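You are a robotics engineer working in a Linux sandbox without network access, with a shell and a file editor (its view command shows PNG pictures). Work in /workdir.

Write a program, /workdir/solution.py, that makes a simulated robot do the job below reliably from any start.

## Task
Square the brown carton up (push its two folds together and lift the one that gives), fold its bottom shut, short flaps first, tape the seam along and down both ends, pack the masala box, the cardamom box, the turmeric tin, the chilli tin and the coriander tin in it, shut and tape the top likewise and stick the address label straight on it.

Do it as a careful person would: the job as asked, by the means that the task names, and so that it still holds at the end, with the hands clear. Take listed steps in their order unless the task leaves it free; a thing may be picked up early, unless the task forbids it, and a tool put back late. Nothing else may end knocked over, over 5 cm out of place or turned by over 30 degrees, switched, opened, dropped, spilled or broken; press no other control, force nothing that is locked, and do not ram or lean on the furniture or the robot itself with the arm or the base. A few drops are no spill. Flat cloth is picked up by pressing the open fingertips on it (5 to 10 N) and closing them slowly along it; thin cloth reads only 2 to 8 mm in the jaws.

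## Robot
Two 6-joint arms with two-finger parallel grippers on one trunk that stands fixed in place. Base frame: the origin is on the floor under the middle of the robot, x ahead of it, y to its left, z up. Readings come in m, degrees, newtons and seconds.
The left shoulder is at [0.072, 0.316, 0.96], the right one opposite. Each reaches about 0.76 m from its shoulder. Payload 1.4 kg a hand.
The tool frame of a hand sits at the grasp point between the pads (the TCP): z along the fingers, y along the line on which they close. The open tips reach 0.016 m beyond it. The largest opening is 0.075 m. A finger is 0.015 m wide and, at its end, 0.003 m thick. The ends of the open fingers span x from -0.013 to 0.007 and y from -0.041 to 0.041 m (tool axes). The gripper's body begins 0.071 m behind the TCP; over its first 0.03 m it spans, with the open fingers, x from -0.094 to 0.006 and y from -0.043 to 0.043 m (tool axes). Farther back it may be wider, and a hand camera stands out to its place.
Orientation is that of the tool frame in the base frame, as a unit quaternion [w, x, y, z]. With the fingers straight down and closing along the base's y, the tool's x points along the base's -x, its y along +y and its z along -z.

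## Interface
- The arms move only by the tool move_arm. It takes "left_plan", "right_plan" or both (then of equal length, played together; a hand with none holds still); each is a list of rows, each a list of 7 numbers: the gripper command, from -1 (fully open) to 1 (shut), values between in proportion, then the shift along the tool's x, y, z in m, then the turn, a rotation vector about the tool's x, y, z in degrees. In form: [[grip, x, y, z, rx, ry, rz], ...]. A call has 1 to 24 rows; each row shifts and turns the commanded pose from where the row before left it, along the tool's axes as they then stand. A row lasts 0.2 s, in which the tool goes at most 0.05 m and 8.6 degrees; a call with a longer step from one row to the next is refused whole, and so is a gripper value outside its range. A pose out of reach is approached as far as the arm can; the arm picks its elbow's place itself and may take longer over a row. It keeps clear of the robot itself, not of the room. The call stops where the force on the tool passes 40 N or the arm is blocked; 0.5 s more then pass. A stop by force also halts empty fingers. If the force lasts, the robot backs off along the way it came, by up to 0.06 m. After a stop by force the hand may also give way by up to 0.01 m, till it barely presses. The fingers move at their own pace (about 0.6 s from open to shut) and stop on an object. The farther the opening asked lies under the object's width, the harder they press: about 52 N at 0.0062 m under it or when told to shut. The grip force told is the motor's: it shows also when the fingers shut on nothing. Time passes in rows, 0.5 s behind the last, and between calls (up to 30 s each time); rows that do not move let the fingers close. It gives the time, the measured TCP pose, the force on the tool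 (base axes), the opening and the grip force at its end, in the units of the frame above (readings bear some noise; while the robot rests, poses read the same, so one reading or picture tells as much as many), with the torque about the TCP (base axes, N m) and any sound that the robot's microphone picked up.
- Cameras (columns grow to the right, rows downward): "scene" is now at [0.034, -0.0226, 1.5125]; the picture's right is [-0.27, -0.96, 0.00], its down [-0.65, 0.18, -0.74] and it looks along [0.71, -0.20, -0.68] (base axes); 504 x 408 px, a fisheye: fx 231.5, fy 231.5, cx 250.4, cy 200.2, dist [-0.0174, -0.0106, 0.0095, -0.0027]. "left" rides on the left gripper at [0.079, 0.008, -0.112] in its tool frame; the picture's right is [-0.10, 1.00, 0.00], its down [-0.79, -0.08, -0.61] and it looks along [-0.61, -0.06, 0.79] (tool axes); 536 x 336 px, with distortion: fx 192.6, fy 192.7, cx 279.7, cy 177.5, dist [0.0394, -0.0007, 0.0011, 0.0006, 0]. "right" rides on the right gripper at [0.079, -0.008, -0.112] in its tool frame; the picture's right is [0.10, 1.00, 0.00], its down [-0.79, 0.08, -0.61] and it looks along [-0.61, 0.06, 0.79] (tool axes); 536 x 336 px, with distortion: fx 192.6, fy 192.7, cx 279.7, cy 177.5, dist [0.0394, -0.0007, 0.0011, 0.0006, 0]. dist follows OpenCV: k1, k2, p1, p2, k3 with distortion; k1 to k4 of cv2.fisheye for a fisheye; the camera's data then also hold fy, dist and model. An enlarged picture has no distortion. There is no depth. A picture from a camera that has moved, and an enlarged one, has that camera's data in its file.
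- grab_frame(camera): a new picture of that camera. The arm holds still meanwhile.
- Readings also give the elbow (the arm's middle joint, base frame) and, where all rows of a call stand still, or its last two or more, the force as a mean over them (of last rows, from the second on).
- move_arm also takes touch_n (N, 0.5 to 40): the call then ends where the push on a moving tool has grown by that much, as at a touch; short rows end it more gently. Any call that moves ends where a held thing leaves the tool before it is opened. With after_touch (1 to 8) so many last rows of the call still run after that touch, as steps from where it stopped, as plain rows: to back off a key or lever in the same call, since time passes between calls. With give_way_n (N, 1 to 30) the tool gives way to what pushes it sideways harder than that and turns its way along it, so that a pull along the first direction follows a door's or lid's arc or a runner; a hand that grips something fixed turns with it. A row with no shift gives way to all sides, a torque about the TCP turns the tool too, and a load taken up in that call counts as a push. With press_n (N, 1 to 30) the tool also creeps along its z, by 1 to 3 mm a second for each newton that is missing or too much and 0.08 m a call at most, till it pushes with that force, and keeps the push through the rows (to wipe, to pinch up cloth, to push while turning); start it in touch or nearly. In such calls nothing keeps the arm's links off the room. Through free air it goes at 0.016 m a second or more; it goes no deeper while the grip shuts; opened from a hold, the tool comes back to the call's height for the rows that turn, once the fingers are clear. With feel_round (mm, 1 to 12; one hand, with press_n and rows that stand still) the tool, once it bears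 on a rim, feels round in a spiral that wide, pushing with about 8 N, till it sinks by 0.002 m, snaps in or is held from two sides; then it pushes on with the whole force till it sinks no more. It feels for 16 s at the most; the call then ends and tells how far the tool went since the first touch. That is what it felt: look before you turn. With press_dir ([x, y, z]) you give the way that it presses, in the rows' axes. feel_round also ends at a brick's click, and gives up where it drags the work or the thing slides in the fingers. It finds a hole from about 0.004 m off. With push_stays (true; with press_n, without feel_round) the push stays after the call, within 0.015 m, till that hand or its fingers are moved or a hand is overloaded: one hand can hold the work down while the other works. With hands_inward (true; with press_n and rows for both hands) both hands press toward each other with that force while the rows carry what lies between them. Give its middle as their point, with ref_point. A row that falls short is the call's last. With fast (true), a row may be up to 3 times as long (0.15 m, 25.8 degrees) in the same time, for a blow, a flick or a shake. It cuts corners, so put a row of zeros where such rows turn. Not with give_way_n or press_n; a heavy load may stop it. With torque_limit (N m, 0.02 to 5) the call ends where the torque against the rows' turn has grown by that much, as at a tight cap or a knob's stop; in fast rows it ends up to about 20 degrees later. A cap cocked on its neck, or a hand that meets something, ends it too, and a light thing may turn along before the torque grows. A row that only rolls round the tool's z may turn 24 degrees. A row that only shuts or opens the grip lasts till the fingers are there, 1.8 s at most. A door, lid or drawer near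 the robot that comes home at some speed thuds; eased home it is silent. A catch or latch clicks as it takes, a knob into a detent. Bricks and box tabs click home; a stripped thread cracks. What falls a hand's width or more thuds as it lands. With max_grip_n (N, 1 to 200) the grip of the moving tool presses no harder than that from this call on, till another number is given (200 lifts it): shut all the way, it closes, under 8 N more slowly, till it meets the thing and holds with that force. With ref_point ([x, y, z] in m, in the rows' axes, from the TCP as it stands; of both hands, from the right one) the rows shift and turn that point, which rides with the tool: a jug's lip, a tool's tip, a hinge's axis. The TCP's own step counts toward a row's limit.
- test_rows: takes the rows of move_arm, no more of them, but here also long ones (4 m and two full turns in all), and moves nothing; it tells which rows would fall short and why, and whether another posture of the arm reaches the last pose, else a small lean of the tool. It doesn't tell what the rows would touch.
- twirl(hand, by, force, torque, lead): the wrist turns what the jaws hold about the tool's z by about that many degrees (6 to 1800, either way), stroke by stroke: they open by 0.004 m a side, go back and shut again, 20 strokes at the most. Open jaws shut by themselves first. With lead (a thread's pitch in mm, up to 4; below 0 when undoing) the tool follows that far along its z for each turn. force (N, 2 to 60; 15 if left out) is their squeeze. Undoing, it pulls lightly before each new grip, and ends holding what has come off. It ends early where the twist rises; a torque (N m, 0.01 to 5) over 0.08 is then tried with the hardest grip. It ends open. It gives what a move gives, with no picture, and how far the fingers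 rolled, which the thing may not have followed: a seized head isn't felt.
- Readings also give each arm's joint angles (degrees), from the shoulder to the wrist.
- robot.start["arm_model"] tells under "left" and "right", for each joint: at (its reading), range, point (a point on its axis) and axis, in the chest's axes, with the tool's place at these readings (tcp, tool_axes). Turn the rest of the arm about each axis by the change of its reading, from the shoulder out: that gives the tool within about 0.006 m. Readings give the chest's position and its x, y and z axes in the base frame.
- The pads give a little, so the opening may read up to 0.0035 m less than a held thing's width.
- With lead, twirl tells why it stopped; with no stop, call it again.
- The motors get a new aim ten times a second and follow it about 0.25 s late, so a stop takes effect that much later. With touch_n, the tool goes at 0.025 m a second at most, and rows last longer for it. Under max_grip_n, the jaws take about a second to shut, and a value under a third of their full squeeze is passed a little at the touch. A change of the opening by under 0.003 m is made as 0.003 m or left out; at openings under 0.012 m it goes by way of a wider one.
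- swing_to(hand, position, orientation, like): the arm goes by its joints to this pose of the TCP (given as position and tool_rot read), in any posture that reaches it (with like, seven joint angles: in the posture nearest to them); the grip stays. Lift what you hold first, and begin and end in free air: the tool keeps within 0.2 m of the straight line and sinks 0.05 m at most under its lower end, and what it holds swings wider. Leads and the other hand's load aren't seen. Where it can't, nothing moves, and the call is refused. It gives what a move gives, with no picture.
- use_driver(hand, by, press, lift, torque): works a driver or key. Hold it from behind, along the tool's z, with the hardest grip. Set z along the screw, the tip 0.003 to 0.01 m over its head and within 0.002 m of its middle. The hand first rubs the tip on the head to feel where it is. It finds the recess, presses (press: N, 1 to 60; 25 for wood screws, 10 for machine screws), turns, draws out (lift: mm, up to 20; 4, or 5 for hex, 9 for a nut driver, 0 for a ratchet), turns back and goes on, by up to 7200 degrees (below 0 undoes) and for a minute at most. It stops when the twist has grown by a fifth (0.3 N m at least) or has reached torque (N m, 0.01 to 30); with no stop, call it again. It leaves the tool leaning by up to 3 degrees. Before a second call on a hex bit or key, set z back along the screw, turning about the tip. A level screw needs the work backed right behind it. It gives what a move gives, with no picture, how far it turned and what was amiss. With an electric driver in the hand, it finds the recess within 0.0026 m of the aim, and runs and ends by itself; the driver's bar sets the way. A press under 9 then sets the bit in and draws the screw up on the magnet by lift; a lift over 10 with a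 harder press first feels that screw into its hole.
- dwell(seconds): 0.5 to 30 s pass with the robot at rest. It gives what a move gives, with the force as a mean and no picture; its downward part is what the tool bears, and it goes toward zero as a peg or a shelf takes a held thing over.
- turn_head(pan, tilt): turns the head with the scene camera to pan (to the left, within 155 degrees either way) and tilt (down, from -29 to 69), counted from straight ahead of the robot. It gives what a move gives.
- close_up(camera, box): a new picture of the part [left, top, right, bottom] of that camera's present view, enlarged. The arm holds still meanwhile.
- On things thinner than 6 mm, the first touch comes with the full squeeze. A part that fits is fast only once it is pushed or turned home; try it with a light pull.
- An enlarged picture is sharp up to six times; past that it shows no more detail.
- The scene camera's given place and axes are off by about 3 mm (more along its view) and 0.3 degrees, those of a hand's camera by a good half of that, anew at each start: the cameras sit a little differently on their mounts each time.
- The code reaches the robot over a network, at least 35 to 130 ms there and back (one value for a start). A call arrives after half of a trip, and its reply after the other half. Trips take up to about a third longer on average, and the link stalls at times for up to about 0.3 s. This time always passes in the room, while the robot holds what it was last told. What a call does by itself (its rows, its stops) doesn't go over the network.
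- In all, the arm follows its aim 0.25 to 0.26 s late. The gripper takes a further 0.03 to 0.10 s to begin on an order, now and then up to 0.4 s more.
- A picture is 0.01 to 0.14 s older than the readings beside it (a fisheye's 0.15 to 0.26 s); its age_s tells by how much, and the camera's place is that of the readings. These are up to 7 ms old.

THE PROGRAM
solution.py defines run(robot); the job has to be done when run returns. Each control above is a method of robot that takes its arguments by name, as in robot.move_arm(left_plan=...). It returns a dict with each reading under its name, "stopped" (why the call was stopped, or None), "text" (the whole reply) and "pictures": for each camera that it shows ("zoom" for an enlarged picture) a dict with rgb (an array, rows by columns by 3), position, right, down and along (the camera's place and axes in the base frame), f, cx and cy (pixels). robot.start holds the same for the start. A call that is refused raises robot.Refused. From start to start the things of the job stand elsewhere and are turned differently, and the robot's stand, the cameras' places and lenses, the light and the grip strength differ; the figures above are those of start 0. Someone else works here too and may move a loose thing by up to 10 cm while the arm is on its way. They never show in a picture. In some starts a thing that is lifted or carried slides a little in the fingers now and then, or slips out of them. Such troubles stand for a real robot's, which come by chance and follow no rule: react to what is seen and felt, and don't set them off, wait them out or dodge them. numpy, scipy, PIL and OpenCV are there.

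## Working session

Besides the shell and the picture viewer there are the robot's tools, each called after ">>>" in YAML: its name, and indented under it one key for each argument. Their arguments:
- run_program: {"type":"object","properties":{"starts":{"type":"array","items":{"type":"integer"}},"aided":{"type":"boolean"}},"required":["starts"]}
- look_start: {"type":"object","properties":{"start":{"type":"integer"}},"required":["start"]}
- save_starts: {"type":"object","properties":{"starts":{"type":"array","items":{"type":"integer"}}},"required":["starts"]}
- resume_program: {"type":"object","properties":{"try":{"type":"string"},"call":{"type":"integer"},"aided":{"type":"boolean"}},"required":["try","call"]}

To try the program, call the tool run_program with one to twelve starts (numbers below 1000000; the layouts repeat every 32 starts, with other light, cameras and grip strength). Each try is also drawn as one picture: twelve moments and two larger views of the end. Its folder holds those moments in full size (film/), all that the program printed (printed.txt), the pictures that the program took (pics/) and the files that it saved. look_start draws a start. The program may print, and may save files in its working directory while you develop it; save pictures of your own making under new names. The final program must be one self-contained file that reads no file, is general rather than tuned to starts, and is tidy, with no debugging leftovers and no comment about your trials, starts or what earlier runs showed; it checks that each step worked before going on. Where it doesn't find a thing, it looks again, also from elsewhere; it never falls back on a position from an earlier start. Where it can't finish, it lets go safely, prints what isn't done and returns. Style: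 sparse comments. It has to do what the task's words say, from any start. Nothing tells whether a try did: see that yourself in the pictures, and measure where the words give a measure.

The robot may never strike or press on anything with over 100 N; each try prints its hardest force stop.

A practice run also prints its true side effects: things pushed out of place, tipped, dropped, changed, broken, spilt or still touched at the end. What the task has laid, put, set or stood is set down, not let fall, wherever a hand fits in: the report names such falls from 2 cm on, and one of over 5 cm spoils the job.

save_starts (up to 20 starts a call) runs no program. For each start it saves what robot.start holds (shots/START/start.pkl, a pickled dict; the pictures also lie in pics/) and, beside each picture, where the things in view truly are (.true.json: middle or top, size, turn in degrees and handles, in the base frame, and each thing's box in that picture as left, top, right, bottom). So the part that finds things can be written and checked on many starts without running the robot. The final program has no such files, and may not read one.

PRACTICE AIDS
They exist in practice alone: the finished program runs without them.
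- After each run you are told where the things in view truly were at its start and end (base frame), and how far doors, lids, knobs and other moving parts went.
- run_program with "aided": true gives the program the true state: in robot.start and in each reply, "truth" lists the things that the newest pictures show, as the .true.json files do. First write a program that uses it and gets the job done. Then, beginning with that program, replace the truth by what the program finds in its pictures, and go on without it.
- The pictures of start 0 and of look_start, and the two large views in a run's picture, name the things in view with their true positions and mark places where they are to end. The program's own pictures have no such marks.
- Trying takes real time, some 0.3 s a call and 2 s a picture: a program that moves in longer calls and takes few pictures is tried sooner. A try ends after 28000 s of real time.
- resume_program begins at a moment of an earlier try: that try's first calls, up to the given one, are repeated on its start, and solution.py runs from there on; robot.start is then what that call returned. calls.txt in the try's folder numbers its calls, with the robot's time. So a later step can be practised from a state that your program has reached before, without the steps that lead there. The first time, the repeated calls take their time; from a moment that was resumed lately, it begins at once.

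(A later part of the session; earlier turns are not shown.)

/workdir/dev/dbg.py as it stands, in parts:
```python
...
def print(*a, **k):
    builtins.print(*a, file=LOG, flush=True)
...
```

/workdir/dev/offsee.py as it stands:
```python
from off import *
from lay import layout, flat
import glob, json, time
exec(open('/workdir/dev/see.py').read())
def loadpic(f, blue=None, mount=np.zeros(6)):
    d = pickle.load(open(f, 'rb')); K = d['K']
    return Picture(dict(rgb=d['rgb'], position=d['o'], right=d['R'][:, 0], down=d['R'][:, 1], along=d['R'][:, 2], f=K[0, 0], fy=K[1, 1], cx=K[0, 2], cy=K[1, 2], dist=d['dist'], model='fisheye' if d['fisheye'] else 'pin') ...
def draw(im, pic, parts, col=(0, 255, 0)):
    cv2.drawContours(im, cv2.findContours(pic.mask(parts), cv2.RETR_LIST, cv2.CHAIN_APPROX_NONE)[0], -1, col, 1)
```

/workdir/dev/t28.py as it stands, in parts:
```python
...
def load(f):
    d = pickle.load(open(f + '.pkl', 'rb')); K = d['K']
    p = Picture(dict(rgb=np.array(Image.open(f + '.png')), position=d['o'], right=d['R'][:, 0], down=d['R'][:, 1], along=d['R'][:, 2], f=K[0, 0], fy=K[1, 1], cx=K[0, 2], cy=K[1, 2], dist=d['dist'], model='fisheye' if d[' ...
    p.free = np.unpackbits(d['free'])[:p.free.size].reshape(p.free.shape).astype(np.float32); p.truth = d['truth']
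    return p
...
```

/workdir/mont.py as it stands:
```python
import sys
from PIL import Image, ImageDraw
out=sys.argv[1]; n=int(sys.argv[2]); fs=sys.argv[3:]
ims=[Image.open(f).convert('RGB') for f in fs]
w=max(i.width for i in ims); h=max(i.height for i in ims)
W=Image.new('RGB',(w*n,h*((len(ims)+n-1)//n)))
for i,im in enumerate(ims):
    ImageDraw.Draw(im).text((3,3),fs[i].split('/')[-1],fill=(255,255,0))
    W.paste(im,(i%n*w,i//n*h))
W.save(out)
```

```bash
cd /workdir/dev; sed -n 1315,1701p job.py; cat main.py
```

```text
    def spread_flaps(self):
        self.true_tube((0, 0, 0, 0))
        for step in (self.spread_long, self.spread_short, self.rest):
            self.on_box(step)
        self.see_box(RIM, (-38, -38, -38, -38))


TAPING = ((0.435, 0.008, 152.0), (0.43, 0.0, 147.0), (0.423, -0.008, 142.0))
WALL, OVER, TAIL = LENGTH / 2 + 0.014, 0.012, -0.04


class Taper(Folder):
    """Steers the gun's roller in the seam's plane: s along the seam, h over the top, with the handle leant ahead."""

    def gun_pose(self, s, h, lean, along=0.0, onto=0.0):
        box, (sin, cos) = self.box, sincos(lean)
        G = np.column_stack([-Z * cos - box.t * sin, Z * sin - box.t * cos, -box.n])
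        r = box.at(*(self.shift + (s, 0.0008 * abs(along), h)))
        return self.R.loaded(r + G @ (self.grip[0] - ROLLER), G @ self.grip[1], (along * box.t - onto * Z, r), (5 * Z, r - G @ (0.12, -0.05, 0)))

    def roll(self, *way, step=0.01):
        self.move({self.R: [self.gun_pose(*w) for w in way]}, step=step, turn=4, rest=1, strict=False)
        at = self.box.local(self.on_gun(ROLLER)) - self.shift
        if way[-1][3:4] != (-1.5,) or 'snap' in self.heard: print('roll', mm(way[-1][:2]), *way[-1][2:], 'at', mm(at), 'F', mm(self.box.local(self.box.c + self.R.force) / 1000), gunerr(self), self.last.get('heard', ''))  #D
        self.R.trim = self.R.trim - 0.5 * at[1] * self.box.n
        return at

    def hover(self, s, h, lean):
        at = self.roll((s, h, lean), step=0.015)
        self.R.trim = self.R.trim - (at[0] - s) * self.box.t - 0.6 * (at[2] - h) * Z

    def sight_roller(self):
        """The arm bends, so the roller is not where its readings put it. A touch on the table and a look tell where it is."""
        R, box = self.R, self.box
        self.shift = vec(0, -0.16, TABLE + OVER - box.c[2])
        self.travel({R: self.gun_pose(-0.06, 0.04, 0)})
        self.check_grip()
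        self.roll((-0.06, 0.025, 0))
        self.move({R: [self.gun_pose(-0.06, -0.035, 0)]}, step=0.004, touch_n=7, strict=False)
        high = np.clip(TABLE + OVER - self.on_gun(ROLLER)[2] - 0.002, -0.02, 0.02)
        print('touch', mm([high]), gunerr(self))  #D
        self.roll((-0.06, 0.04, 0))
        read, strip = self.on_gun(ROLLER), self.on_gun(STRIP)
        pic = self.look(read + 0.04 * Z, 60).ignore(self.whole, self.drawings)
        pic.free *= pic.mask([read + CORNERS * 0.085]) > pic.mask(box_shape((*box.c[:2], box.yaw, 0, *self.flaps), box.c[2]))
        tape = 2 * np.clip(pic.warm / 0.1 - 0.5, 0, 1) * pic.coloured(-25, 65, 0) - 1
        off = pic.fit(tape, lambda x: [strip + x], [(a, b, high) for a in (-0.015, 0, 0.015) for b in (-0.015, 0, 0.015)], (0.004, 0.004, 0), 3)
        print('sight', mm(box.local(box.c + off)), round(pic.share(tape, [strip + off]), 2), gunerr(self))  #D
        if pic.share(tape, [strip + off]) < 0.2 or np.linalg.norm(off) > 0.045:
            raise Upset('the roller is not to be seen')
        self.shift = -box.local(box.c + off)

    def check_grip(self):
        if self.gun_slid():
            raise Upset('the tape gun has slid in the fingers')

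    def pin(self, at, R, gap, force, above):
        L, p = self.L, at - 0.014 * R[:, 2]
        self.travel({L: (p + above * Z, R, opening(gap))})
        self.settle(L)
        push = 0.3 * force
        for _ in range(4):
            self.move({L: [L.loaded(p, R, (-push * Z, p))]}, step=0.01, rest=2)
            if L.force[2] > force - 3:
                break
            push += min(0.8 * (force - L.force[2]), 8)
        st(self, 'pin', L)  #D

    def unpin(self, aside):
        self.go(self.L, self.L.p + 0.055 * Z + aside, self.L.R, step=0.015)

    def is_shut(self):
        self.see_box(self.box.c[2], (90, 90, 90, 90))
        raised = flaps_raised(self.picture, (*self.box.c[:2], self.box.yaw), self.box.c[2])
        print('raised', np.round(raised, 2))  #D
        return max(raised) < 0.3

    def hold_shut(self):
        """The open left hand presses both long flaps down."""
        before = vec(*self.box.c[:2], self.box.yaw)
        for aside in (0, -0.009, 0.009):
            self.pin(self.box.at(0.06, aside, 0.006), tool(-Z - 0.6 * self.box.t, self.box.t), 0.075, 24, 0.08)
            shut = self.is_shut()
            if not self.box_at(before, 0.025, 8):
                raise Upset('the carton has slid away')
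            if shut:
                return
            self.unpin(0.03 * Z)
        raise Upset('the long flaps cannot be held down')

    def start_tape(self):
        """Rolls up the far end and over its edge. The tape rips off its roll if it has taken."""
        self.travel({self.R: self.gun_pose(-0.15, 0.02, 0)})
        self.check_grip()
        for aside in (0, 0.011, -0.022):
            self.shift[1] += aside
            self.roll((-0.15, 0.02, 0), (-0.15, -0.028, 0), step=0.015)
            self.hover(-0.15, TAIL, 0)
            self.heard = []
            self.roll((-WALL, TAIL, 0, 9, -1))
            wall = self.roll((-WALL, -0.028, 0, 9, -1))[0]
            self.roll((-WALL, -0.014, 0, 9, -2), (-WALL, -0.008, 0, 1, -1))
            self.roll((-WALL, 0.022, 5, 0, -1))
            if 'rip' in self.heard:
                self.shift[0] += np.clip(wall + WALL - 0.028, 0, 0.02)
                self.heard = []
                return self.land_roller()
        raise Upset('the tape does not take')

    def land_roller(self):
        """Sets the roller on the top right at its edge: the tape tears if the roller skips much of it."""
        self.hover(-0.114, 0.024, 12)
        for s in (-0.105, -0.094, -0.083):
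            self.roll((s, 0.022, 12))
            if (high := self.roll((s, OVER, 12, 1, 7))[2] - OVER) > -0.007:
                self.shift[2] += high
                return
            self.roll((-WALL, 0.024, 12))
        raise Upset('the roller does not find the top')

    def press_on(self, s, lean):
        at = self.roll((s, OVER, lean, 1, 7))
        if at[0] < s - 0.04 or abs(at[1]) > 0.025:
            raise Upset('the roller has left the seam')
        return at

    def end_tape(self):
        """Rolls on till the roller drops over the near edge, then down that end, and tips the gun back till its blade cuts."""
        self.shift[2] += self.press_on(0.065, 54)[2] - OVER
        top = self.press_on(0.08, 54)[2]
        for s in np.arange(0.089, 0.16, 0.009):
            if (at := self.press_on(s, 54))[2] < top - 0.0045:
                break
        self.shift[0] += 0.7 * (at[0] - WALL)
        h = -0.016
        at = self.roll((WALL, h, 54, -7, 1))
        whole = 'snap' not in self.heard
        for _ in range(4):
            if at[2] > TAIL + 0.007:
                h += max(TAIL + 0.003 - at[2], -0.016)
                at = self.roll((WALL, h, 54, -7, 1))
        self.heard = []
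        for lean in range(54, 13, -5):
            self.roll((WALL, h, lean, -1.5))
            if 'snap' in self.heard:
                break
        self.tape_ran = whole and 'snap' in self.heard
        self.roll((0.145, TAIL, lean), (0.145, 0.05, 10), step=0.015)

    def card_room(self, box):
        return outside(box.at(-0.209, 0, 0.065), *self.blocks['card'][0]) - 0.06

    def has_room_to_tape(self):
        """The gun's roll starts close to the card, and its handle ends close to the left shoulder."""
        return self.card_room(self.box) > -0.015 and np.linalg.norm((self.box.at(0.36) - self.L.chain.base)[:2]) > 0.11

    def place_to_tape(self):
        goal = next((k for k in TAPING if self.card_room(Box(*k, self.box.c[2])) > 0.015), TAPING[-1])
        self.place_box(goal, 0.03, 6, self.has_room_to_tape)

    def lay_tape(self):
        self.tape_ran = False
        self.place_to_tape()
        self.bring_gun(self.park)
        self.place_to_tape()
        self.take_gun(TAPE_GRIP)
        self.sight_roller()
        self.hold_shut()
        box = self.box
        self.start_tape()
        self.press_on(-0.05, 15)
        self.unpin(0.02 * box.t)
        self.pin(box.at(0, 0.06, 0.004), tool(-Z - 1.4 * box.n - 0.55 * box.t, -Z), 0.04, 20, 0.03)
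        self.press_on(0.02, 34)
        self.end_tape()
        self.unpin(0.03 * box.n)
        self.rest(self.L)
        self.lay_gun(self.park)

    def taped(self):
        shut = self.is_shut()
        box, pic = self.box, self.picture
        richer = tape_along(pic, (*box.c[:2], box.yaw), box.c[2])
        tail, *sides = [pic.share(pic.sat - pic.hue / 60, [box.at(LENGTH / 2, w, -0.034) + CORNERS * (0, 0.016, 0.012) @ yawed(-box.yaw)]) for w in (0, -0.052, 0.052)]
        print('taped', np.round(richer, 2), round(tail - np.mean(sides), 2))  #D
        return shut and self.tape_ran and min(richer) > max(0.08, 0.45 * np.median(richer)) and tail - np.mean(sides) > 0.06

    def tape_seam(self):
        self.until(self.taped, 'the seam is not taped', self.lay_tape, tries=4)


PACKET_SLOTS = ((-0.057, -0.033, 22), (-0.057, 0.033, 22))
TIN_SLOTS = ((0.074, -0.033, 3), (0.074, 0.033, 3), (0.019, 0, 15))


class Packer(Taper):
    def free_slot(self, name):
        """Place along and across the carton, and pitch of the hand, with room for the thing and the fingers."""
        size = GOODS[name][0]
        slots = np.array([(s + a, w + b, pitch, 0.01 * k + np.hypot(a, b)) for k, (s, w, pitch) in enumerate(TIN_SLOTS if size is TIN else PACKET_SLOTS)
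                          for a in np.arange(-0.006, 0.031, 0.003) * -np.sign(s - 0.03) for b in np.arange(-0.036, 0.037, 0.003)])
        slots = slots[(np.abs(slots[:, 0]) < 0.105 - size[0] / 2) & (np.abs(slots[:, 1]) < 0.0365)]
        outline = np.vstack([(RING if size is TIN else CORNERS) * size, [(-0.008, k * (size[1] / 2 + 0.004), 0) for k in (-1, 0, 1)]])
        points = self.box.c + (slots[:, None, :2] + outline[:, :2]) @ np.array([self.box.t, self.box.n])
        points[..., 2] = TABLE + 0.018
        room = np.min([np.ones(len(slots))] + [outside(points, *k).min(1) for blocks in self.inside.values() for k in blocks], axis=0)
        k = np.argmin(slots[:, 3] + 12 * np.maximum(0.004 - room, 0))
        print('slot', name, mm(slots[k, :2]), mm([room[k]]))  #D
        return (*slots[k, :2], int(slots[k, 2]))

    def sight_held(self, name, hang):
        """Where the held thing truly is against the hand's reading, along and across the carton."""
        L, box = self.L, self.box
        seen = find_held(self.look(L.p, 50), name, vec(*L.p[:2], box.yaw), L.p[2] - hang)
        if seen is None:
            raise Upset(f'the {name} is not to be seen in the hand')
        s, w, _ = np.clip(box.local(seen) - box.local(L.p), -0.02, 0.02)
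        self.across.append(w)
        print('held', mm((s, w)), thing(self, name) and mm(box.local(np.array(thing(self, name)['centre'])) - box.local(L.p)))  #D
        return s, np.median(self.across)

    def pack_one(self, name):
        L, box = self.L, self.box
        s, w, pitch = self.free_slot(name)
        self.see_goods(name)
        pitches = sorted(range(0, pitch + 11, 4), key=lambda a: abs(a - pitch))
        if (way := self.grasp(name, pitches)) is None:
            self.set_aside(name, BENCH_ZONES)
            if (way := self.grasp(name, pitches)) is None:
                raise Failed(f'the {name} cannot be taken upright')
        self.pick(name, way)
        R = rot(box.t, -250 * w) @ yawed(box.yaw + 180) @ rot(Y, -pitch) @ down()
        hang = GRASP_Z - TABLE + 0.00025 * pitch
        spot = lifted(box.at(s, w), TABLE + 0.011 + hang)
        inward = lifted(box.c - spot, 0) * 0.25
        over = spot + inward + 0.165 * Z
        self.travel({L: (over, L.leant(over, R, 8))})
        self.go(L, spot + inward + 0.11 * Z, R, step=0.02)
        self.settle(L)
        along, across = self.sight_held(name, hang)
        spot, R = spot - along * box.t - across * box.n, rot(box.t, 220 * across) @ R
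        self.move({L: [(spot + inward + 0.055 * Z, R), (spot + 0.045 * Z,)]}, step=0.015)
        self.put(spot, L.gap + 0.012)
        intrue(self, name, s, w)  #D
        self.move({L: [(spot + 0.045 * Z,), (spot + inward + 0.11 * Z,), (over, L.leant(over, R, 8))]}, step=0.025)

    def packed(self, name):
        self.see_box(RIM, np.maximum(self.flaps, -38))
        for other in {name, *self.inside}:
            if (pose := find_packed(self.picture, other, (*self.box.c[:2], self.box.yaw), RIM)) is not None:
                self.inside[other] = goods_blocks(other, pose)
        return name in self.inside

    def pack(self):
        self.across, self.inside = [], {}
        for name in GOODS:
            self.until(partial(self.packed, name), f'the {name} is not in the carton', self.pack_one, name)
            del self.goods[name]
            self.blocks.pop(name, None)


ASIDE = -0.022


def pinch_pose(tip, yaw, pitch):
    """Jaws that close on a level sheet, with their ends at tip."""
    R = yawed(yaw) @ rot(Y, 90 - pitch) @ tool(X, Y)
    return tip - 0.016 * R[:, 2], R


class Job(Packer):
    def return_gun(self):
        self.bring_gun(self.gun_home)

    def turn_box(self):
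        self.place_box((*BENCH[:2], 208), 0.03, 7)

    def pinch_label(self, middle, depth):
        """Closes the right fingers on the end that juts from the feeder; that bends it upward."""
        R = self.R
        aim, Q = pinch_pose(middle - (LABEL[0] / 2 - depth) * yawed(self.label[2]) @ X, self.label[2], 45)
        self.travel({R: (aim - 0.05 * Q[:, 2], Q, opening(0.045))})
        for back in (0.015, 0):
            self.settle(R)
            seen = find_label_near(self.without_arms(self.glance(R), 0.001), self.label)
            print('label hover', seen is not None and mm((seen - middle) @ yawed(self.label[2])))  #D
            if seen is None or np.linalg.norm(seen - middle) > 0.028:
                raise Upset('the label has been moved')
            self.go(R, aim + seen - middle - back * Q[:, 2], step=0.01)
        self.settle(R)
        self.go(R, grip=opening(0.014), max_grip_n=200, strict=False)
        self.go(R, R.cp + 0.01 * Z, grip=1, rest=3, strict=False)
        st(self, 'label', R)  #D
        return R.gap < 0.008

    def peel_label(self):
        """The label is too thin to show in the opening, so only a look tells whether it has come along."""
        R = self.R
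        self.see_feeder()
        middle = lifted(self.label, LABEL_Z)
        if not (self.pinch_label(middle, 0.013) or self.pinch_label(middle, 0.007)):
            raise Upset('the fingers close on the feeder')
        clear = R.p + yawed(self.label[2]) @ (-0.05, 0, 0.09)
        if self.go(R, clear, step=0.012, strict=False):
            self.go(R, clear, step=0.012)
        st(self, 'peeled', R)  #D
        R.load = np.array([[x, 0, z, 0.015] for x in (-0.025, 0.025) for z in (0.03, 0.06, 0.1)])
        self.travel({R: self.label_hold(-0.02, 0.11)})
        st(self, 'carried', R)  #D
        if find_label(self.look(middle), lambda p: np.linalg.norm(p - middle) < 0.05) is not None:
            R.let_go()
            raise Upset('the label has stayed on its feeder')

    def take_label(self):
        self.persist(self.peel_label, review=lambda: len(self.R.load))

    def label_hold(self, ahead, h):
        return pinch_pose(self.box.at(-ahead, ASIDE, h), self.box.yaw - 180, 58)

    def aim_label(self):
        """Steers the hanging label over its place, by sight."""
        R, box = self.R, self.box
        p, Q = self.label_hold(-0.02, 0.11)
        self.travel({R: (p, Q)})
        self.settle(R)
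        edge = p + 0.005 * Q[:, 2]
        for _ in range(4):
            pic = self.look(box.at(0, ASIDE, 0.05), 45)
            pic.free[:] = 1
            seen = find_held_label(pic, edge, box.yaw - 180)
            tr(self, 'address label')  #D
            if seen is None:
                raise Upset('the label is not in the hand')
            off, turned = lifted(seen - edge, 0), seen[2] - box.yaw + 180
            if np.linalg.norm(off) < 0.004 and abs(turned) < 1.5:
                return
            R.trim, R.twist = R.trim - off, yawed(-turned) @ R.twist
            self.go(R, rest=1)

    def dab(self, at, force, gap=0.0):
        """The left fingertips press on the top."""
        Q = tool(-Z - 0.6 * self.box.n, self.box.n)
        return (*fingertip(self.L, at, Q, -force * Z)[:2], opening(gap))

    def press_label(self, s, w):
        over = self.dab(self.box.at(s, w, 0.045), 0, 0.03)
        self.travel({self.L: over})
        self.settle(self.L)
        self.move({self.L: [self.dab(self.box.at(s, w, 0.002), 8, 0.03)]}, step=0.008, rest=1)
        st(self, 'dab', self.L)  #D
        return over

    def lay_label(self):
        """The free end lands first and the left hand presses it on; then the right hand lets go."""
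        L, R, box = self.L, self.R, self.box
        self.aim_label()
        for way in ((-0.02, 0.075), (-0.021, 0.062), (-0.03, 0.048), (-0.039, 0.035), (-0.044, 0.024)):
            self.move({R: [self.label_hold(*way)]}, step=0.008, rest=1)
        over = self.press_label(-0.028, ASIDE)
        R.let_go()
        self.go(R, R.cp + 0.006 * Z, grip=opening(0.015))
        self.go(R, R.cp + 0.04 * box.t, step=0.006)
        self.go(R, R.cp + 0.03 * box.t + 0.05 * Z)
        self.rest(R)
        self.move({L: [over]}, step=0.015)

    def see_label(self):
        self.persist(self.rest)
        self.see_box(RIM, (90, 90, 90, 90))
        pose, fits = find_stuck_label(self.picture, vec(*self.box.at(0, ASIDE)[:2], self.box.yaw), RIM + 0.003)
        s, w, _ = self.box.local(pose)
        print('label', mm((s, w)), round(wrap(pose[2] - self.box.yaw, 180), 1), round(fits, 2)), tr(self, 'address label', 'brown carton')  #D
        if fits < 0.6:
            raise Failed('the label is not on the carton')
        return s, w, wrap(pose[2] - self.box.yaw, 180)

    def stick_label(self):
        self.persist(self.lay_label, review=lambda: not len(self.R.load))
        s, w, _ = self.see_label()
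        self.persist(lambda: [self.move({self.L: [self.press_label(s + d, w)]}, step=0.015) for d in (0.038, 0, -0.038)])
        if abs(self.see_label()[2]) > 8:
            raise Failed('the label is askew')

    def give_up(self):
        for last in (self.back_off, *(partial(self.set_down_here, a) for a in (self.L, self.R) if len(a.load)), self.rest):
            with suppress(Failed, Upset, self.robot.Refused):
                last()


def run(robot):
    job = Job(robot)
    steps = [('square the carton up', (job.survey, job.square, job.park_gun, job.stand_tube)),
             ('fold its bottom shut', (job.crease_flaps, job.shut_short, job.shut_bottom)),
             ('tape the bottom', (job.tape_seam,)),
             ('pack the goods', (job.turn_over, job.spread_flaps, job.pack)),
             ('fold the top shut', (job.shut_top,)),
             ('tape the top', (job.tape_seam,)),
             ('put the tape gun back', (job.return_gun,)),
             ('stick the label on', (job.turn_box, job.take_label, job.stick_label))]
    while steps:
        try:
            for part in steps[0][1]:
                part()
        except Exception as trouble:
            print(f'Stopped: {trouble}. Not done: {", ".join(name for name, _ in steps)}.')
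            return job.give_up()
        steps.pop(0)
    print('The carton is packed, taped and labelled.')
```

```bash
cd /workdir; cat lg2; ./lg2 137 130 'shut_bottom' 50; ls runs/137_start130 | tail -30
```

```text
#!/bin/bash
# compact log
/workdir/lg1 $1 $2 "${3:-.}" 2000 | grep -v "${5:-^slot\|^hover\|^ grip\|^held\|^ put\|reached}" | sed 's/gap 0.0//g; s/[blrf]bf=9[0-9]* *//g; s/,792//g; s/\/90//g; s/  */ /g' | head -${4:-60}
== shut_bottom @271 t=610 cpu=50
gun hover False
UPSET lay_tape the tape gun has been moved
seen box 437,-3 147,0,90,90,90,90 err -1,1 0.1 90
raised [0.85 0.71]
taped [-0.03 0.04 0.04 -0.06 0.06 0.05 -0.03] -0.01
AGAIN the seam is not taped
gun hover False
UPSET lay_tape the tape gun has been moved
seen box 436,-2 147,0,90,90,90,90 err -2,2 0.5 90
raised [0.86 0.79]
taped [-0.02 0.04 0.05 -0.08 0.1 0.04 -0.05] 0.0
AGAIN the seam is not taped
gun hover False
UPSET lay_tape the tape gun has been moved
seen box 437,-4 147,0,90,90,90,90 err 0,1 0.3 90
raised [0.85 0.67]
taped [-0.03 0.04 0.03 -0.06 0.12 0.05 -0.03] 0.0
AGAIN the seam is not taped
gun hover False
UPSET lay_tape the tape gun has been moved
seen box 437,-3 148,0,90,90,90,90 err 0,1 0.6 90
raised [0.84 0.71]
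taped [-0.04 0.04 0.04 -0.06 0.14 0.04 -0.03] 0.01
AGAIN the seam is not taped
FAILED tape_seam the seam is not taped
 T: bc 479,60,866/147
p035_see_box.png
p036_see_gun.pkl
p036_see_gun.png
p037_take_gun.pkl
p037_take_gun.png
p038_see_box.pkl
p038_see_box.png
p039_see_gun.pkl
p039_see_gun.png
p040_take_gun.pkl
p040_take_gun.png
p041_see_box.pkl
p041_see_box.png
p042_see_gun.pkl
p042_see_gun.png
p043_take_gun.pkl
p043_take_gun.png
p044_see_box.pkl
p044_see_box.png
p045_see_gun.pkl
p045_see_gun.png
p046_take_gun.pkl
p046_take_gun.png
p047_see_box.pkl
p047_see_box.png
p048_stages.pkl
p048_stages.png
pics
printed.txt
solution.py
```

```bash
cd /workdir/dev; sed -n 1,300p see.py
```

```text
LENGTH, WIDTH, HEIGHT, FLAP = 0.22, 0.15, 0.101, 0.076
BLUE = vec(86, 103, 117)
PACKET, TIN = vec(0.085, 0.048, 0.036), vec(0.054, 0.054, 0.041)
GOODS = {'masala box': (PACKET, 13, 29, 0.47), 'cardamom box': (PACKET, 155, 192, 0.37), 'turmeric tin': (TIN, 39, 56, 0.56),
         'chilli tin': (TIN, -14, 12, 0.48), 'coriander tin': (TIN, 66, 125, 0.3)}
LABEL = vec(0.114, 0.076, 0.0)
LABEL_Z = TABLE + 0.075
CORNERS = np.array([[i, j, k] for i in (-0.5, 0.5) for j in (-0.5, 0.5) for k in (-0.5, 0.5)])
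RING = np.array([[np.cos(a) / 2, np.sin(a) / 2, k] for a in np.linspace(0, 2 * np.pi, 20, endpoint=False) for k in (-0.5, 0.5)])


def placed(parts, pose, z=TABLE):
    """Point sets of a thing's convex parts, taken from its own frame to the pose x, y, yaw."""
    return [p @ yawed(pose[2]).T + (pose[0], pose[1], z) for p in parts]


def summit(worth, guesses, steps, rounds=5, keep=1):
    """Climbs from the best few guesses, in steps that are halved each round."""
    moves = np.diag(steps)[np.array(steps) > 0]
    moves = [*moves, *(0.7 * (a + s * b) for i, a in enumerate(moves[:4]) for b in moves[:i] for s in (-1, 1))]

    def climb(best, x, size):
        for _ in range(12):
            before = best
            for d in (s * size * m for m in moves for s in (-1, 1)):
                if (g := worth(x + d)) > best:
                    best, x = g, x + d
            if best == before:
                break
        return best, x

    found = [(worth(g), g) for g in np.array(guesses, float)]
    for k in range(rounds):
        found = [climb(*f, 0.5 ** k) for f in sorted(found, key=lambda f: -f[0])[:max(keep // 4 ** k, 1)]]
    return found[0][1]


class Picture(View):
    """A view whose colours are balanced on the table's blue."""

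    def __init__(self, pic, blue=None, mount=np.zeros(6)):
        super().__init__(pic)
        self.o, self.R = self.o + mount[:3], Rot.from_rotvec(mount[3:]).as_matrix() @ self.R
        self.blue = self.table_colour() if blue is None else blue
        rgb = (cv2.GaussianBlur(self.rgb, (0, 0), 0.7) * (BLUE / self.blue)).astype(np.float32)
        self.hue, self.sat, self.val = cv2.split(cv2.cvtColor(rgb / 255, cv2.COLOR_RGB2HSV))
        r, g, b = cv2.split(np.log(rgb + 4))
        self.warm = r - b
        tint = np.log(BLUE + 4)
        off = np.hypot(r - b - tint[0] + tint[2], 1.5 * (g - b - tint[1] + tint[2]))
        self.table = (np.clip(1.9 - off / 0.11, 0, 1) * (self.val > 0.14)).astype(np.float32)
        self.free = np.ones(self.val.shape, np.float32)

    def cover(self, centres, radii):
        """Leaves out of all fits what these balls hide."""
        for c, r in zip(centres, radii):
            if (c - self.o) @ self.R[:, 2] > 0.02:
                rim = self.project(c + 2 * r * (RING[::2] * (1, 1, 0)) @ tool(c - self.o, self.R[:, 1]).T)
                cv2.fillConvexPoly(self.free, np.clip(rim, -5000, 5000).astype(np.int32), 0)

    def ignore(self, other, mask):
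        """Leaves out of all fits what the mask marks in another picture from the same place."""
        h, w = self.free.shape
        uv = other.project(self.o + self.rays(np.stack(np.meshgrid(np.arange(0, w, 3), np.arange(0, h, 3)), -1) + 1))
        self.free *= 1 - cv2.resize(cv2.remap(mask.astype(np.float32), uv.astype(np.float32), None, cv2.INTER_LINEAR), (w, h))
        return self

    def table_colour(self):
        h, w = self.rgb.shape[:2]
        u = self.project([(x, y, TABLE) for x in np.arange(0.33, 0.86, 0.01) for y in np.arange(-0.58, 0.62, 0.01)
                          if (vec(x, y, TABLE) - self.o) @ self.R[:, 2] > 0.05]).astype(int)
        u = u[(u >= 0).all(1) & (u < (w, h)).all(1)]
        seen = cv2.blur(self.rgb, (3, 3))[u[:, 1], u[:, 0]] + 1.0
        seen = seen[seen[:, 1] > 0.7 * np.median(seen[:, 1])]
        cold = seen[:, 2] / seen[:, 0]
        return np.median(seen[cold > 0.9 * np.percentile(cold, 80)], 0)

    def coloured(self, low, high, sat):
        return ((self.hue - low) % 360 < high - low) & (self.sat > sat) & (self.val > 0.13)

    def card(self):
        """Speaks for cardboard (1) or for bare table (-1) at each pixel."""
        return (np.clip(self.warm / 0.12 - 1, 0, 1) * self.coloured(18, 65, 0.1) - self.table).astype(np.float32)

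    def paint(self, image, part, value):
        cv2.fillConvexPoly(image, cv2.convexHull(np.clip(self.project(part) * 16, -1e5, 1e5).astype(np.int32)), value, shift=4)

    def mask(self, parts):
        mask = np.zeros(self.rgb.shape[:2], np.uint8)
        for part in parts:
            self.paint(mask, part, 1)
        return mask

    def total(self, score, parts):
        mask = self.mask(parts)
        return cv2.mean(score, mask)[0] * cv2.countNonZero(mask)

    def share(self, score, parts):
        return cv2.mean(score.astype(np.float32), self.mask(parts) & (self.free > 0))[0]

    def fit(self, score, shape, *search):
        """The parameters whose outline takes in the most score."""
        score = score.astype(np.float32) * self.free
        return summit(lambda x: self.total(score, shape(x)), *search)

    def blobs(self, mask, z, join=5):
        """Area in square metres and place of each patch of the mask, if it lies level at height z; the largest first."""
        grown = cv2.dilate(mask.astype(np.uint8), np.ones((join, join), np.uint8))
        count, index = cv2.connectedComponents(grown)
        found = []
        for k in np.flatnonzero(np.bincount(index[mask], minlength=count) > 12):
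            uv = np.argwhere((index == k) & mask)[:, ::-1]
            p = self.on_plane(uv.mean(0), z)
            if self.rays(uv.mean(0))[2] < 0:
                d = p - self.o
                found.append((len(uv) * (d @ self.R[:, 2]) ** 3 / self.K[0, 0] ** 2 / -d[2], p))
        return sorted(found, key=lambda k: -k[0])


PLATE = (0.156, -0.0745, 0.412, -0.409, 0.89)


def find_mount(pic):
    """The head camera's error in place and turn, from the edges of the robot's own base plate."""
    front, back, left, right, z = PLATE
    marks = [((x, y, z), d) for x, d in ((front, X), (back, -X)) for y in np.linspace(-0.39, 0.39, 36) if x > 0 or abs(y) > 0.12]
    marks += [((x, y, z), d) for y, d in ((left, Y), (right, -Y)) for x in np.linspace(-0.066, 0.148, 28)]
    at, out = (np.array(m) for m in zip(*(m for m in marks if pic.free[tuple(pic.project(m[0]).astype(int)[::-1])])))
    k = np.arange(-0.022, 0.0221, 0.0005)
    uv = pic.project(at[:, None] + k[:, None] * out[:, None]).astype(np.float32)
    line = cv2.remap(pic.rgb.astype(np.float32).sum(2), uv, None, cv2.INTER_LINEAR)
    rise = np.clip(line[:, 12:] - line[:, :-12], 0.01, None) ** 4
    rays = at + out * (rise @ k[6:-6] / rise.sum(1))[:, None] - pic.o

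    def misses(m):
        d, o = Rot.from_rotvec(m[3:]).apply(rays), pic.o + m[:3]
        off = ((o + d * (z - o[2]) / d[:, 2:] - at) * out).sum(1) / 0.0008
        return np.r_[np.sign(off) * np.sqrt(np.log1p(off ** 2)), m / (0.003, 0.003, 0.004, 0.004, 0.004, 0.004)]

    return least_squares(misses, np.zeros(6), x_scale=0.003).x


def find_table(pic):
    """The table's front edge, its right and left ends, and the foot of the card that stands on it."""
    xs, ys = np.arange(0.1, 1.2, 0.004), np.arange(-1.0, 1.0, 0.004)
    uv = pic.project(np.stack([*np.meshgrid(xs, ys, indexing='ij'), np.full((len(xs), len(ys)), TABLE)], -1))
    top = cv2.remap((pic.table * (pic.val > 0.25)).astype(np.float32), uv.astype(np.float32), None, cv2.INTER_LINEAR) > 0.5
    index = cv2.connectedComponents(cv2.morphologyEx(top.astype(np.uint8), cv2.MORPH_OPEN, np.ones((3, 3), np.uint8)))[1]
    top = index == np.bincount(index[index > 0]).argmax()
    front, back = xs[top.sum(1) > 70][[0, -1]]
    right, left = ys[top.sum(0) > 50][[0, -1]]
    seen_to = (top * xs[:, None]).max(0)
    hidden = (seen_to < back - 0.08) & (ys > right + 0.1) & (ys < left - 0.1)
    if hidden.sum() < 20:
        return front + 0.005, right, left, (back, 0.0, 0.01)
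    foot = np.percentile(seen_to[hidden], 40)
    return front + 0.005, right, left, (foot, *ys[hidden & (seen_to < foot + 0.045)][[0, -1]])


def goods_shape(name, pose, base=TABLE):
    size = GOODS[name][0]
    return placed([(RING if size is TIN else CORNERS) * size], pose, base + size[2] / 2)


def goods_colour(pic, name):
    """Where its colour shows, where that cannot be shaded cardboard, and what speaks for or against it at each pixel."""
    own = pic.coloured(*GOODS[name][1:])
    sure = own & ~(pic.coloured(24, 39, 0) & (pic.sat < 0.66))
    return own, sure, np.where(own, 1.3 + 0.7 * sure, 0.7 * (pic.val > 0.3) - 1.4 * pic.table - 1.2 * pic.coloured(29, 48, 0.3) * (pic.sat < 0.62))


def find_goods(pic, name, where):
    """Pose of a packet or tin that stands on the table at a place that where accepts."""
    (own, _, score), packet = goods_colour(pic, name), GOODS[name][0] is PACKET
    found = []
    for area, p in [k for k in pic.blobs(own, TABLE + 0.025, 9) if 0.0002 < k[0] < 0.009 and where(k[1])][:4]:
        guesses = [(*p[:2], a) for a in (range(0, 180, 15) if packet else [0])]
        pose = pic.fit(score, lambda x: goods_shape(name, x), guesses, (0.008, 0.008, 10 * packet))
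        found.append((pic.share(score, goods_shape(name, pose)), pose))
    fits, pose = max(found, key=lambda k: k[0], default=(0, None))
    return pose if fits > 0.45 else None


def find_goods_near(pic, name, pose, base=TABLE):
    """How far it is from where it should be, across the line of sight, and how far it is turned."""
    score = goods_colour(pic, name)[2]
    across = tool(lifted(pose, base + 0.02) - pic.o, pic.R[:, 0])[:, :2]

    def shape(x):
        return [goods_shape(name, pose + (0, 0, x[2]), base)[0] + across @ x[:2]]

    x = pic.fit(score, shape, [(a, b, 0) for a in (-0.015, 0, 0.015) for b in (-0.015, 0, 0.015)], (0.006, 0.006, 6 * (GOODS[name][0] is PACKET)), 4)
    if DEBUG: print(name, x.round(3), round(pic.share(score, shape(x)), 2))  #D
    return (across @ x[:2], x[2]) if pic.share(score, shape(x)) > 0.45 else None


def find_held(pic, name, near, base):
    score = goods_colour(pic, name)[2]
    guesses = [near + (x, y, 0) for x in (-0.012, 0, 0.012) for y in (-0.012, 0, 0.012)]
    pose = pic.fit(score, lambda x: goods_shape(name, x, base), guesses, (0.005, 0.005, 0), 3)
    return pose if pic.share(score, goods_shape(name, pose, base)) > 0.45 else None


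def find_packed(pic, name, box, rim):
    """Pose of a thing in the open carton, of which only a part may show."""
    (_, sure, score), packet = goods_colour(pic, name), GOODS[name][0] is PACKET
    mouth = pic.mask(placed([CORNERS * (LENGTH - 0.006, WIDTH - 0.006, 0)], box, rim))
    blobs = [p for area, p in pic.blobs(sure & (mouth > 0), TABLE + 0.04, 3) if area > 0.0003]
    if blobs:
        guesses = [(*(p[:2] + (x, y)), box[2] + a) for p in blobs[:3] for x in (-0.02, 0) for y in (-0.015, 0.015) for a in (0, 45, 90, 135)[:1 + 3 * packet]]
        return pic.fit(np.minimum(score, 2 * sure + 0.3) * mouth, lambda x: goods_shape(name, x, TABLE + 0.007), guesses, (0.008, 0.008, 8 * packet), 4, 2)


DEBUG = False  #D
HUB = RING * (0.071, 0.071, 0.002) + (0.037, 0.0085, 0.056)
ROLL = RING * (0.11, 0.11, 0.048) + (0.037, 0.0085, 0.029)
HANDLE = CORNERS * (0.124, 0.022, 0.021) + (-0.0897, -0.0178, 0.029)
STRIP = np.array([(x, y, z) for x, y in ((0.079, 0.0439), (0.1517, -0.0428), (0.1545, -0.0505), (0.151, -0.059)) for z in (0.005, 0.053)])
CHEEK = np.array([(-0.04, 0.01, 0), (-0.04, -0.033, 0), (0.15, -0.06, 0), (0.15, -0.044, 0), (0.045, 0.018, 0)])
GUN_RED, GUN_HULL = [HUB, HANDLE], np.vstack([HUB, ROLL, HANDLE, STRIP, CHEEK])


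def gun_frame(pose):
    """Origin and axes of the gun at x, y, yaw and, unless it lies flat, pitch, roll and height over the table."""
    x, y, yaw, pitch, roll, h = (*pose, 0, 0, 0)[:6]
    (s, c), (v, u) = sincos(pitch), sincos(roll)
    G = yawed(yaw) @ np.array([[c, s * v, s * u], [0, u, -v], [-s, c * v, c * u]])
    return vec(x - 0.029 * G[0, 2], y - 0.029 * G[1, 2], TABLE + max(h, 0) - (GUN_HULL @ G[2]).min()), G


def find_gun(pic, where, guesses=None):
    red, roll = pic.coloured(-14, 14, 0.5), pic.coloured(20, 48, 0.58)
    score = red - 0.5 * pic.table - 0.5 * roll
    guesses = guesses or [(*(p - yawed(a) @ part.mean(0))[:2], a) for area, p in pic.blobs(red, TABLE + 0.05)[:4] if area > 0.001 and where(p)
                          for part in GUN_RED for a in range(0, 360, 8)]
    if guesses:
        pose = pic.fit(score, lambda x: placed(GUN_RED, x), guesses, (0.008, 0.008, 4))
        if pic.share(score, placed(GUN_RED, pose)) > 0.4:
            return pose


def find_fallen_gun(pic, guesses=None):
    """Pose of the gun however it lies or leans."""
    red, amber = gun_red(pic), pic.coloured(20, 46, 0.55)
    grey = (pic.sat < 0.18) & (pic.val > 0.15)
    scores = np.array([3.0 * red - 1.5, 1.8 * amber - 0.4 - red - 0.7 * pic.table, grey - 0.7 - red], np.float32) * pic.free

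    def painted(x):
        (p, G), kinds = gun_frame(x), np.zeros(red.shape, np.uint8)
        eye = (pic.o - p) @ G
        middle = [(STRIP, 2), (ROLL, 2), (HANDLE, 1)][::1 if eye[0] < -0.02 else -1]
        for part, kind in [(CHEEK, 3), (HUB - 0.052 * Z, 1), *middle, (HUB, 1)][::1 if eye[2] > 0.03 else -1]:
            pic.paint(kinds, p + part @ G.T, kind)
        return [(kinds == k).view(np.uint8) for k in (1, 2, 3)]

    def worth(x):
        return sum(cv2.mean(s, m)[0] * cv2.countNonZero(m) for s, m in zip(scores, painted(x))) * (1 - abs(x[5]))

    tilts = [(0, r) for r in range(-135, 181, 45)] + [(a, r) for a in (-25, 30, 60) for r in (-90, 0, 90, 180)]
    guesses = guesses or [(*(p - gun_frame((0, 0, a, *t))[1] @ (part.mean(0) - 0.029 * Z))[:2], a, *t, 0) for mask, part in ((amber, ROLL), (red, HANDLE))
                          for area, p in pic.blobs(mask & (pic.free > 0), TABLE + 0.05)[:3] if area > 0.001 for a in range(0, 360, 15) for t in tilts]
    if guesses:
        pose = summit(worth, guesses, (0.012, 0.012, 8, 8, 12, 0.01), 5, 16)
        fits = [cv2.mean(s, m & (pic.free > 0))[0] for s, m in zip(scores, painted(pose))]
        if abs(pose[3:5]).max() > 9 or fits[0] < 0.8: print('fallen', pose.round(3), np.round(fits, 2))  #D
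        if fits[0] > 0.35 and fits[1] > 0.2:
            return pose


def gun_red(pic):
    return pic.coloured(-16, 14, 0.45) & (pic.free > 0)


def find_grip(pic, p, R, grip):
    """The hand's new grip on the gun, whose handle has slid or tipped between the pads."""
    score = np.where(gun_red(pic), 1, -1.0 * (pic.val > 0.16))

    def slid(x):
        return grip[0] + (x[0], 0, x[1]), rot(Y, x[2]) @ grip[1]

    def shape(x):
        at, Q = slid(x)
        return [p + (part - at) @ Q @ R.T for part in GUN_RED]

    x = pic.fit(score, shape, [(d, 0, a) for d in np.arange(-0.1, 0.03, 0.02) for a in range(-40, 41, 10)], (0.006, 0.003, 3), 4, 3)
    print('grip', (1000 * x[:2]).round(), x[2].round(1))  #D
    return slid(x)


def find_label(pic, where):
    """Pose of the label on its feeder; the yaw points from its free end into the feeder."""
    white = (pic.val > 0.5) & (pic.sat < 0.2)
    dark = (pic.val < 0.32) & (pic.sat < 0.3)
    score = cv2.morphologyEx(white.astype(np.uint8), cv2.MORPH_CLOSE, np.ones((5, 5), np.uint8)) * 1.5 - 0.5
    guesses = [(*p[:2], a) for area, p in pic.blobs(white, LABEL_Z) if 0.003 < area < 0.012 and where(p) for a in range(0, 180, 10)]
    if guesses:
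        pose = pic.fit(score, lambda x: placed([CORNERS * LABEL], x, LABEL_Z), guesses, (0.006, 0.006, 4))
        if pic.share(score, placed([CORNERS * LABEL], pose, LABEL_Z)) > 0.5:
```

```bash
cd /workdir; python3 mont.py /tmp/m.png 2 runs/137_start130/p036_see_gun.png runs/137_start130/p037_take_gun.png runs/137_start130/p040_take_gun.png $(ls runs/137_start130/*take_gun.png | head -1); cat dev/t28.py dev/offjob.py; ls runs/137_start130/*take_gun.png
```

```text
from offjob import *
from PIL import Image
def load(f):
    d = pickle.load(open(f + '.pkl', 'rb')); K = d['K']
    p = Picture(dict(rgb=np.array(Image.open(f + '.png')), position=d['o'], right=d['R'][:, 0], down=d['R'][:, 1], along=d['R'][:, 2], f=K[0, 0], fy=K[1, 1], cx=K[0, 2], cy=K[1, 2], dist=d['dist'], model='fisheye' if d['fisheye'] else 'pin'), d['blue'])
    p.free = np.unpackbits(d['free'])[:p.free.size].reshape(p.free.shape).astype(np.float32); p.truth = d['truth']
    return p
if __name__ == '__main__':
  ims = []
  for f in sorted(glob.glob('/workdir/runs/068*/p*_see_box.png')):
    whole = load(f.rsplit('/', 1)[0] + '/p001_stages'); pic = load(f[:-4])
    x, low, high = find_table(whole)[3]
    m = whole.mask([CORNERS * (0.12, high - low, 0.3) + (x + 0.06, (low + high) / 2, TABLE + 0.15)]) & (whole.card() > 0.1)
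    m[whole.on_plane(np.stack(np.meshgrid(np.arange(504), np.arange(408)), -1), TABLE)[..., 0] < x] = 0
    pic.ignore(whole, cv2.dilate(m, np.ones((3, 3), np.uint8)))
    t0 = time.time(); pose = find_box(pic, vec(*BENCH), UPSIDE_RIM, (0, 0, 0, 0)); print(f, pose, time.time() - t0)
    im = (pic.rgb * (0.5 + 0.5 * pic.free[..., None])).astype(np.uint8)
    if pose is not None: draw(im, pic, box_shape(pose, UPSIDE_RIM))
    ims.append(im)
  Image.fromarray(np.hstack(ims)).save('/tmp/a.png')
from offsee import *
exec(open('/workdir/dev/job.py').read())
def job(f):
    m = pickle.load(open(f, 'rb'))
    class Rb: start = S
    b = (globals().get('Job') or Folder)(Rb); b.__dict__.update({k: v for k, v in m[2].items() if k != 'whole'})
    if 'box' in m[2]: b.box = Box(*m[2]['box'])
    b.L.q = b.L.chain.ik(vec(0, 0.54, 0.96), down(105))[0]; b.R.q = b.R.chain.ik(vec(0, -0.44, 0.96), down(-105))[0]
    return b
def rooms(b, a, p, Rm, gap):
    q, m = a.chain.ik(p, Rm); c, r = a.balls(q, gap)
    out = {n: min((float((d := outside(c[0], *k) - r).min().round(3)), int(d.argmin()) - len(r)) for k in ks) for n, ks in b.blocks.items()}
    return round(float(m)), {n: v for n, v in out.items() if v[0] < 0.025}
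runs/137_start130/p023_take_gun.png
runs/137_start130/p037_take_gun.png
runs/137_start130/p040_take_gun.png
runs/137_start130/p043_take_gun.png
runs/137_start130/p046_take_gun.png
```

View /tmp/m.png

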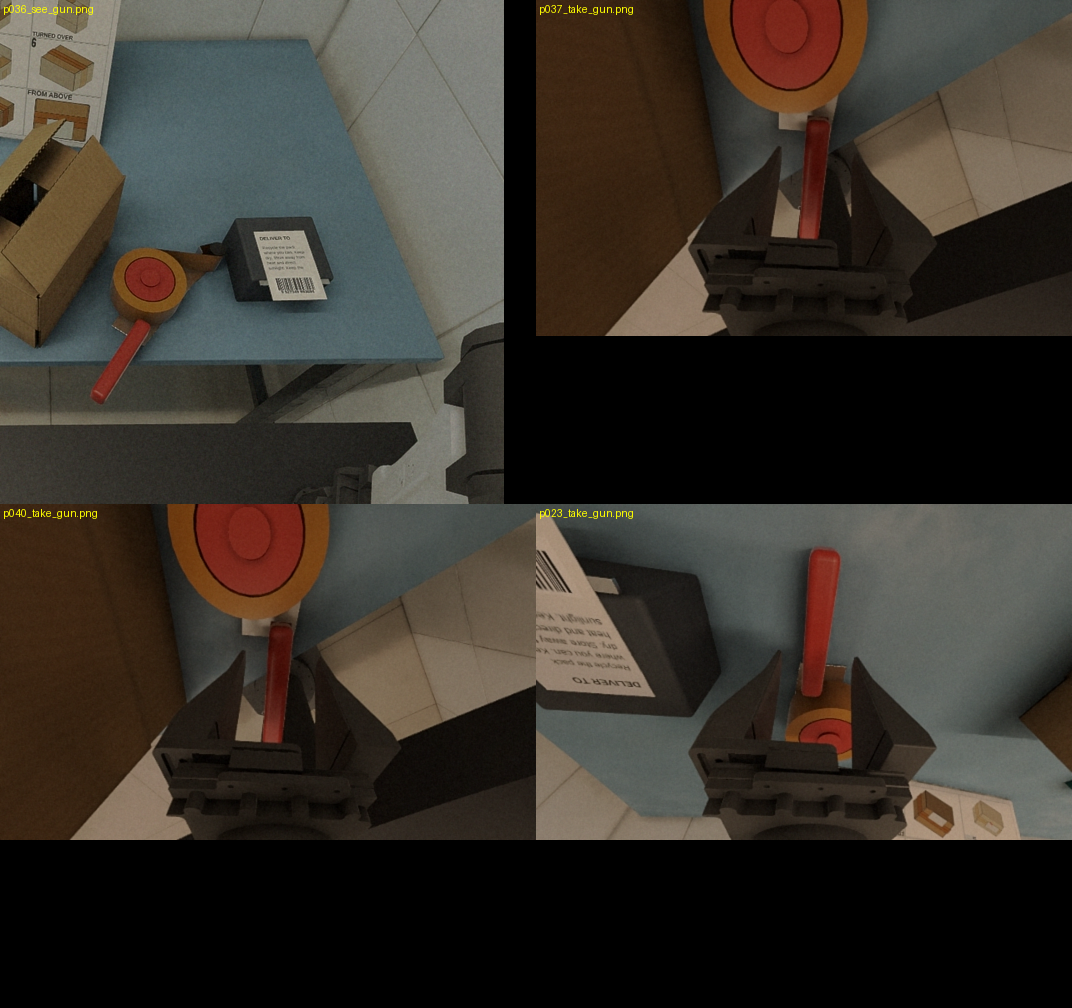

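```bash
cd /workdir/dev; cat > t80.py <<'EOF'
import glob,pickle,numpy as np,sys
for d in sorted(glob.glob('/workdir/runs/137_*')):
    out=[]
    for f in sorted(glob.glob(d+'/p*.pkl')):
        k=pickle.load(open(f,'rb'))
        if abs(k['K'][0,0]-192)<25 and k['o'][2]<1.3:
            out.append((f.split('/')[-1][5:9], np.round(k['blue']).astype(int).tolist()))
    print(d[-3:], ' '.join(f"{n}:{b[0]},{b[1]},{b[2]}" for n,b in out if n not in ('in_h',))[:900])
EOF
python3 t80.py | sed -n '1,2p;8,10p'
```

```text
121 cali:94,111,119 cali:92,109,117 cali:92,109,118 cali:101,121,130 cali:90,107,114 cali:100,118,126 pick:100,115,123 pick:101,116,124 pick:111,123,130 take:92,111,120 take:80,98,108 pick:98,112,119 pick:102,119,128 pick:104,119,126 pick:95,111,120 pick:96,112,121 pick:100,115,123 take:80,96,107 take:91,110,119 pinc:95,117,128 pinc:85,104,114
122 cali:72,91,103 cali:68,86,97 cali:74,95,108 cali:84,104,117 cali:83,102,114 cali:90,110,122 pick:75,94,106 pick:74,93,104 take:77,94,108 take:67,84,97 take:77,98,113 take:60,75,87 take:61,76,88 pick:78,98,111 pick:74,93,104 pick:77,97,109 pick:85,107,119 pick:85,107,119 take:64,80,92 take:76,94,108 pinc:75,93,108 pinc:83,102,118
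129 cali:81,103,111 cali:89,113,121 cali:79,101,109 cali:92,103,102 cali:100,112,111 cali:102,114,113 pick:92,115,123 pick:90,112,120 take:82,93,93 take:64,74,73 pick:91,114,121 pick:91,113,120 pick:88,110,118 pick:86,107,114 pick:102,125,131 take:65,72,72 take:76,86,86 pinc:89,102,101 pinc:91,103,103
130 cali:91,110,112 cali:88,107,109 cali:80,97,99 cali:95,101,96 cali:101,106,101 cali:109,115,109 pick:94,112,113 pick:85,102,104 pick:82,99,100 take:94,99,94 take:58,38,20 take:58,38,20 take:53,35,18 take:58,38,20
131 cali:99,116,122 cali:105,122,128 cali:97,113,120 cali:108,127,139 cali:113,132,145 cali:108,124,137 pick:109,123,129 pick:97,109,115 pick:115,127,135 take:102,124,137 take:76,94,109 pick:102,115,120 pick:96,111,116 pick:112,126,133 pick:99,113,119 pick:107,123,129 pick:104,117,123 take:87,106,121 take:100,121,132 pinc:96,118,130 pinc:99,120,132
```

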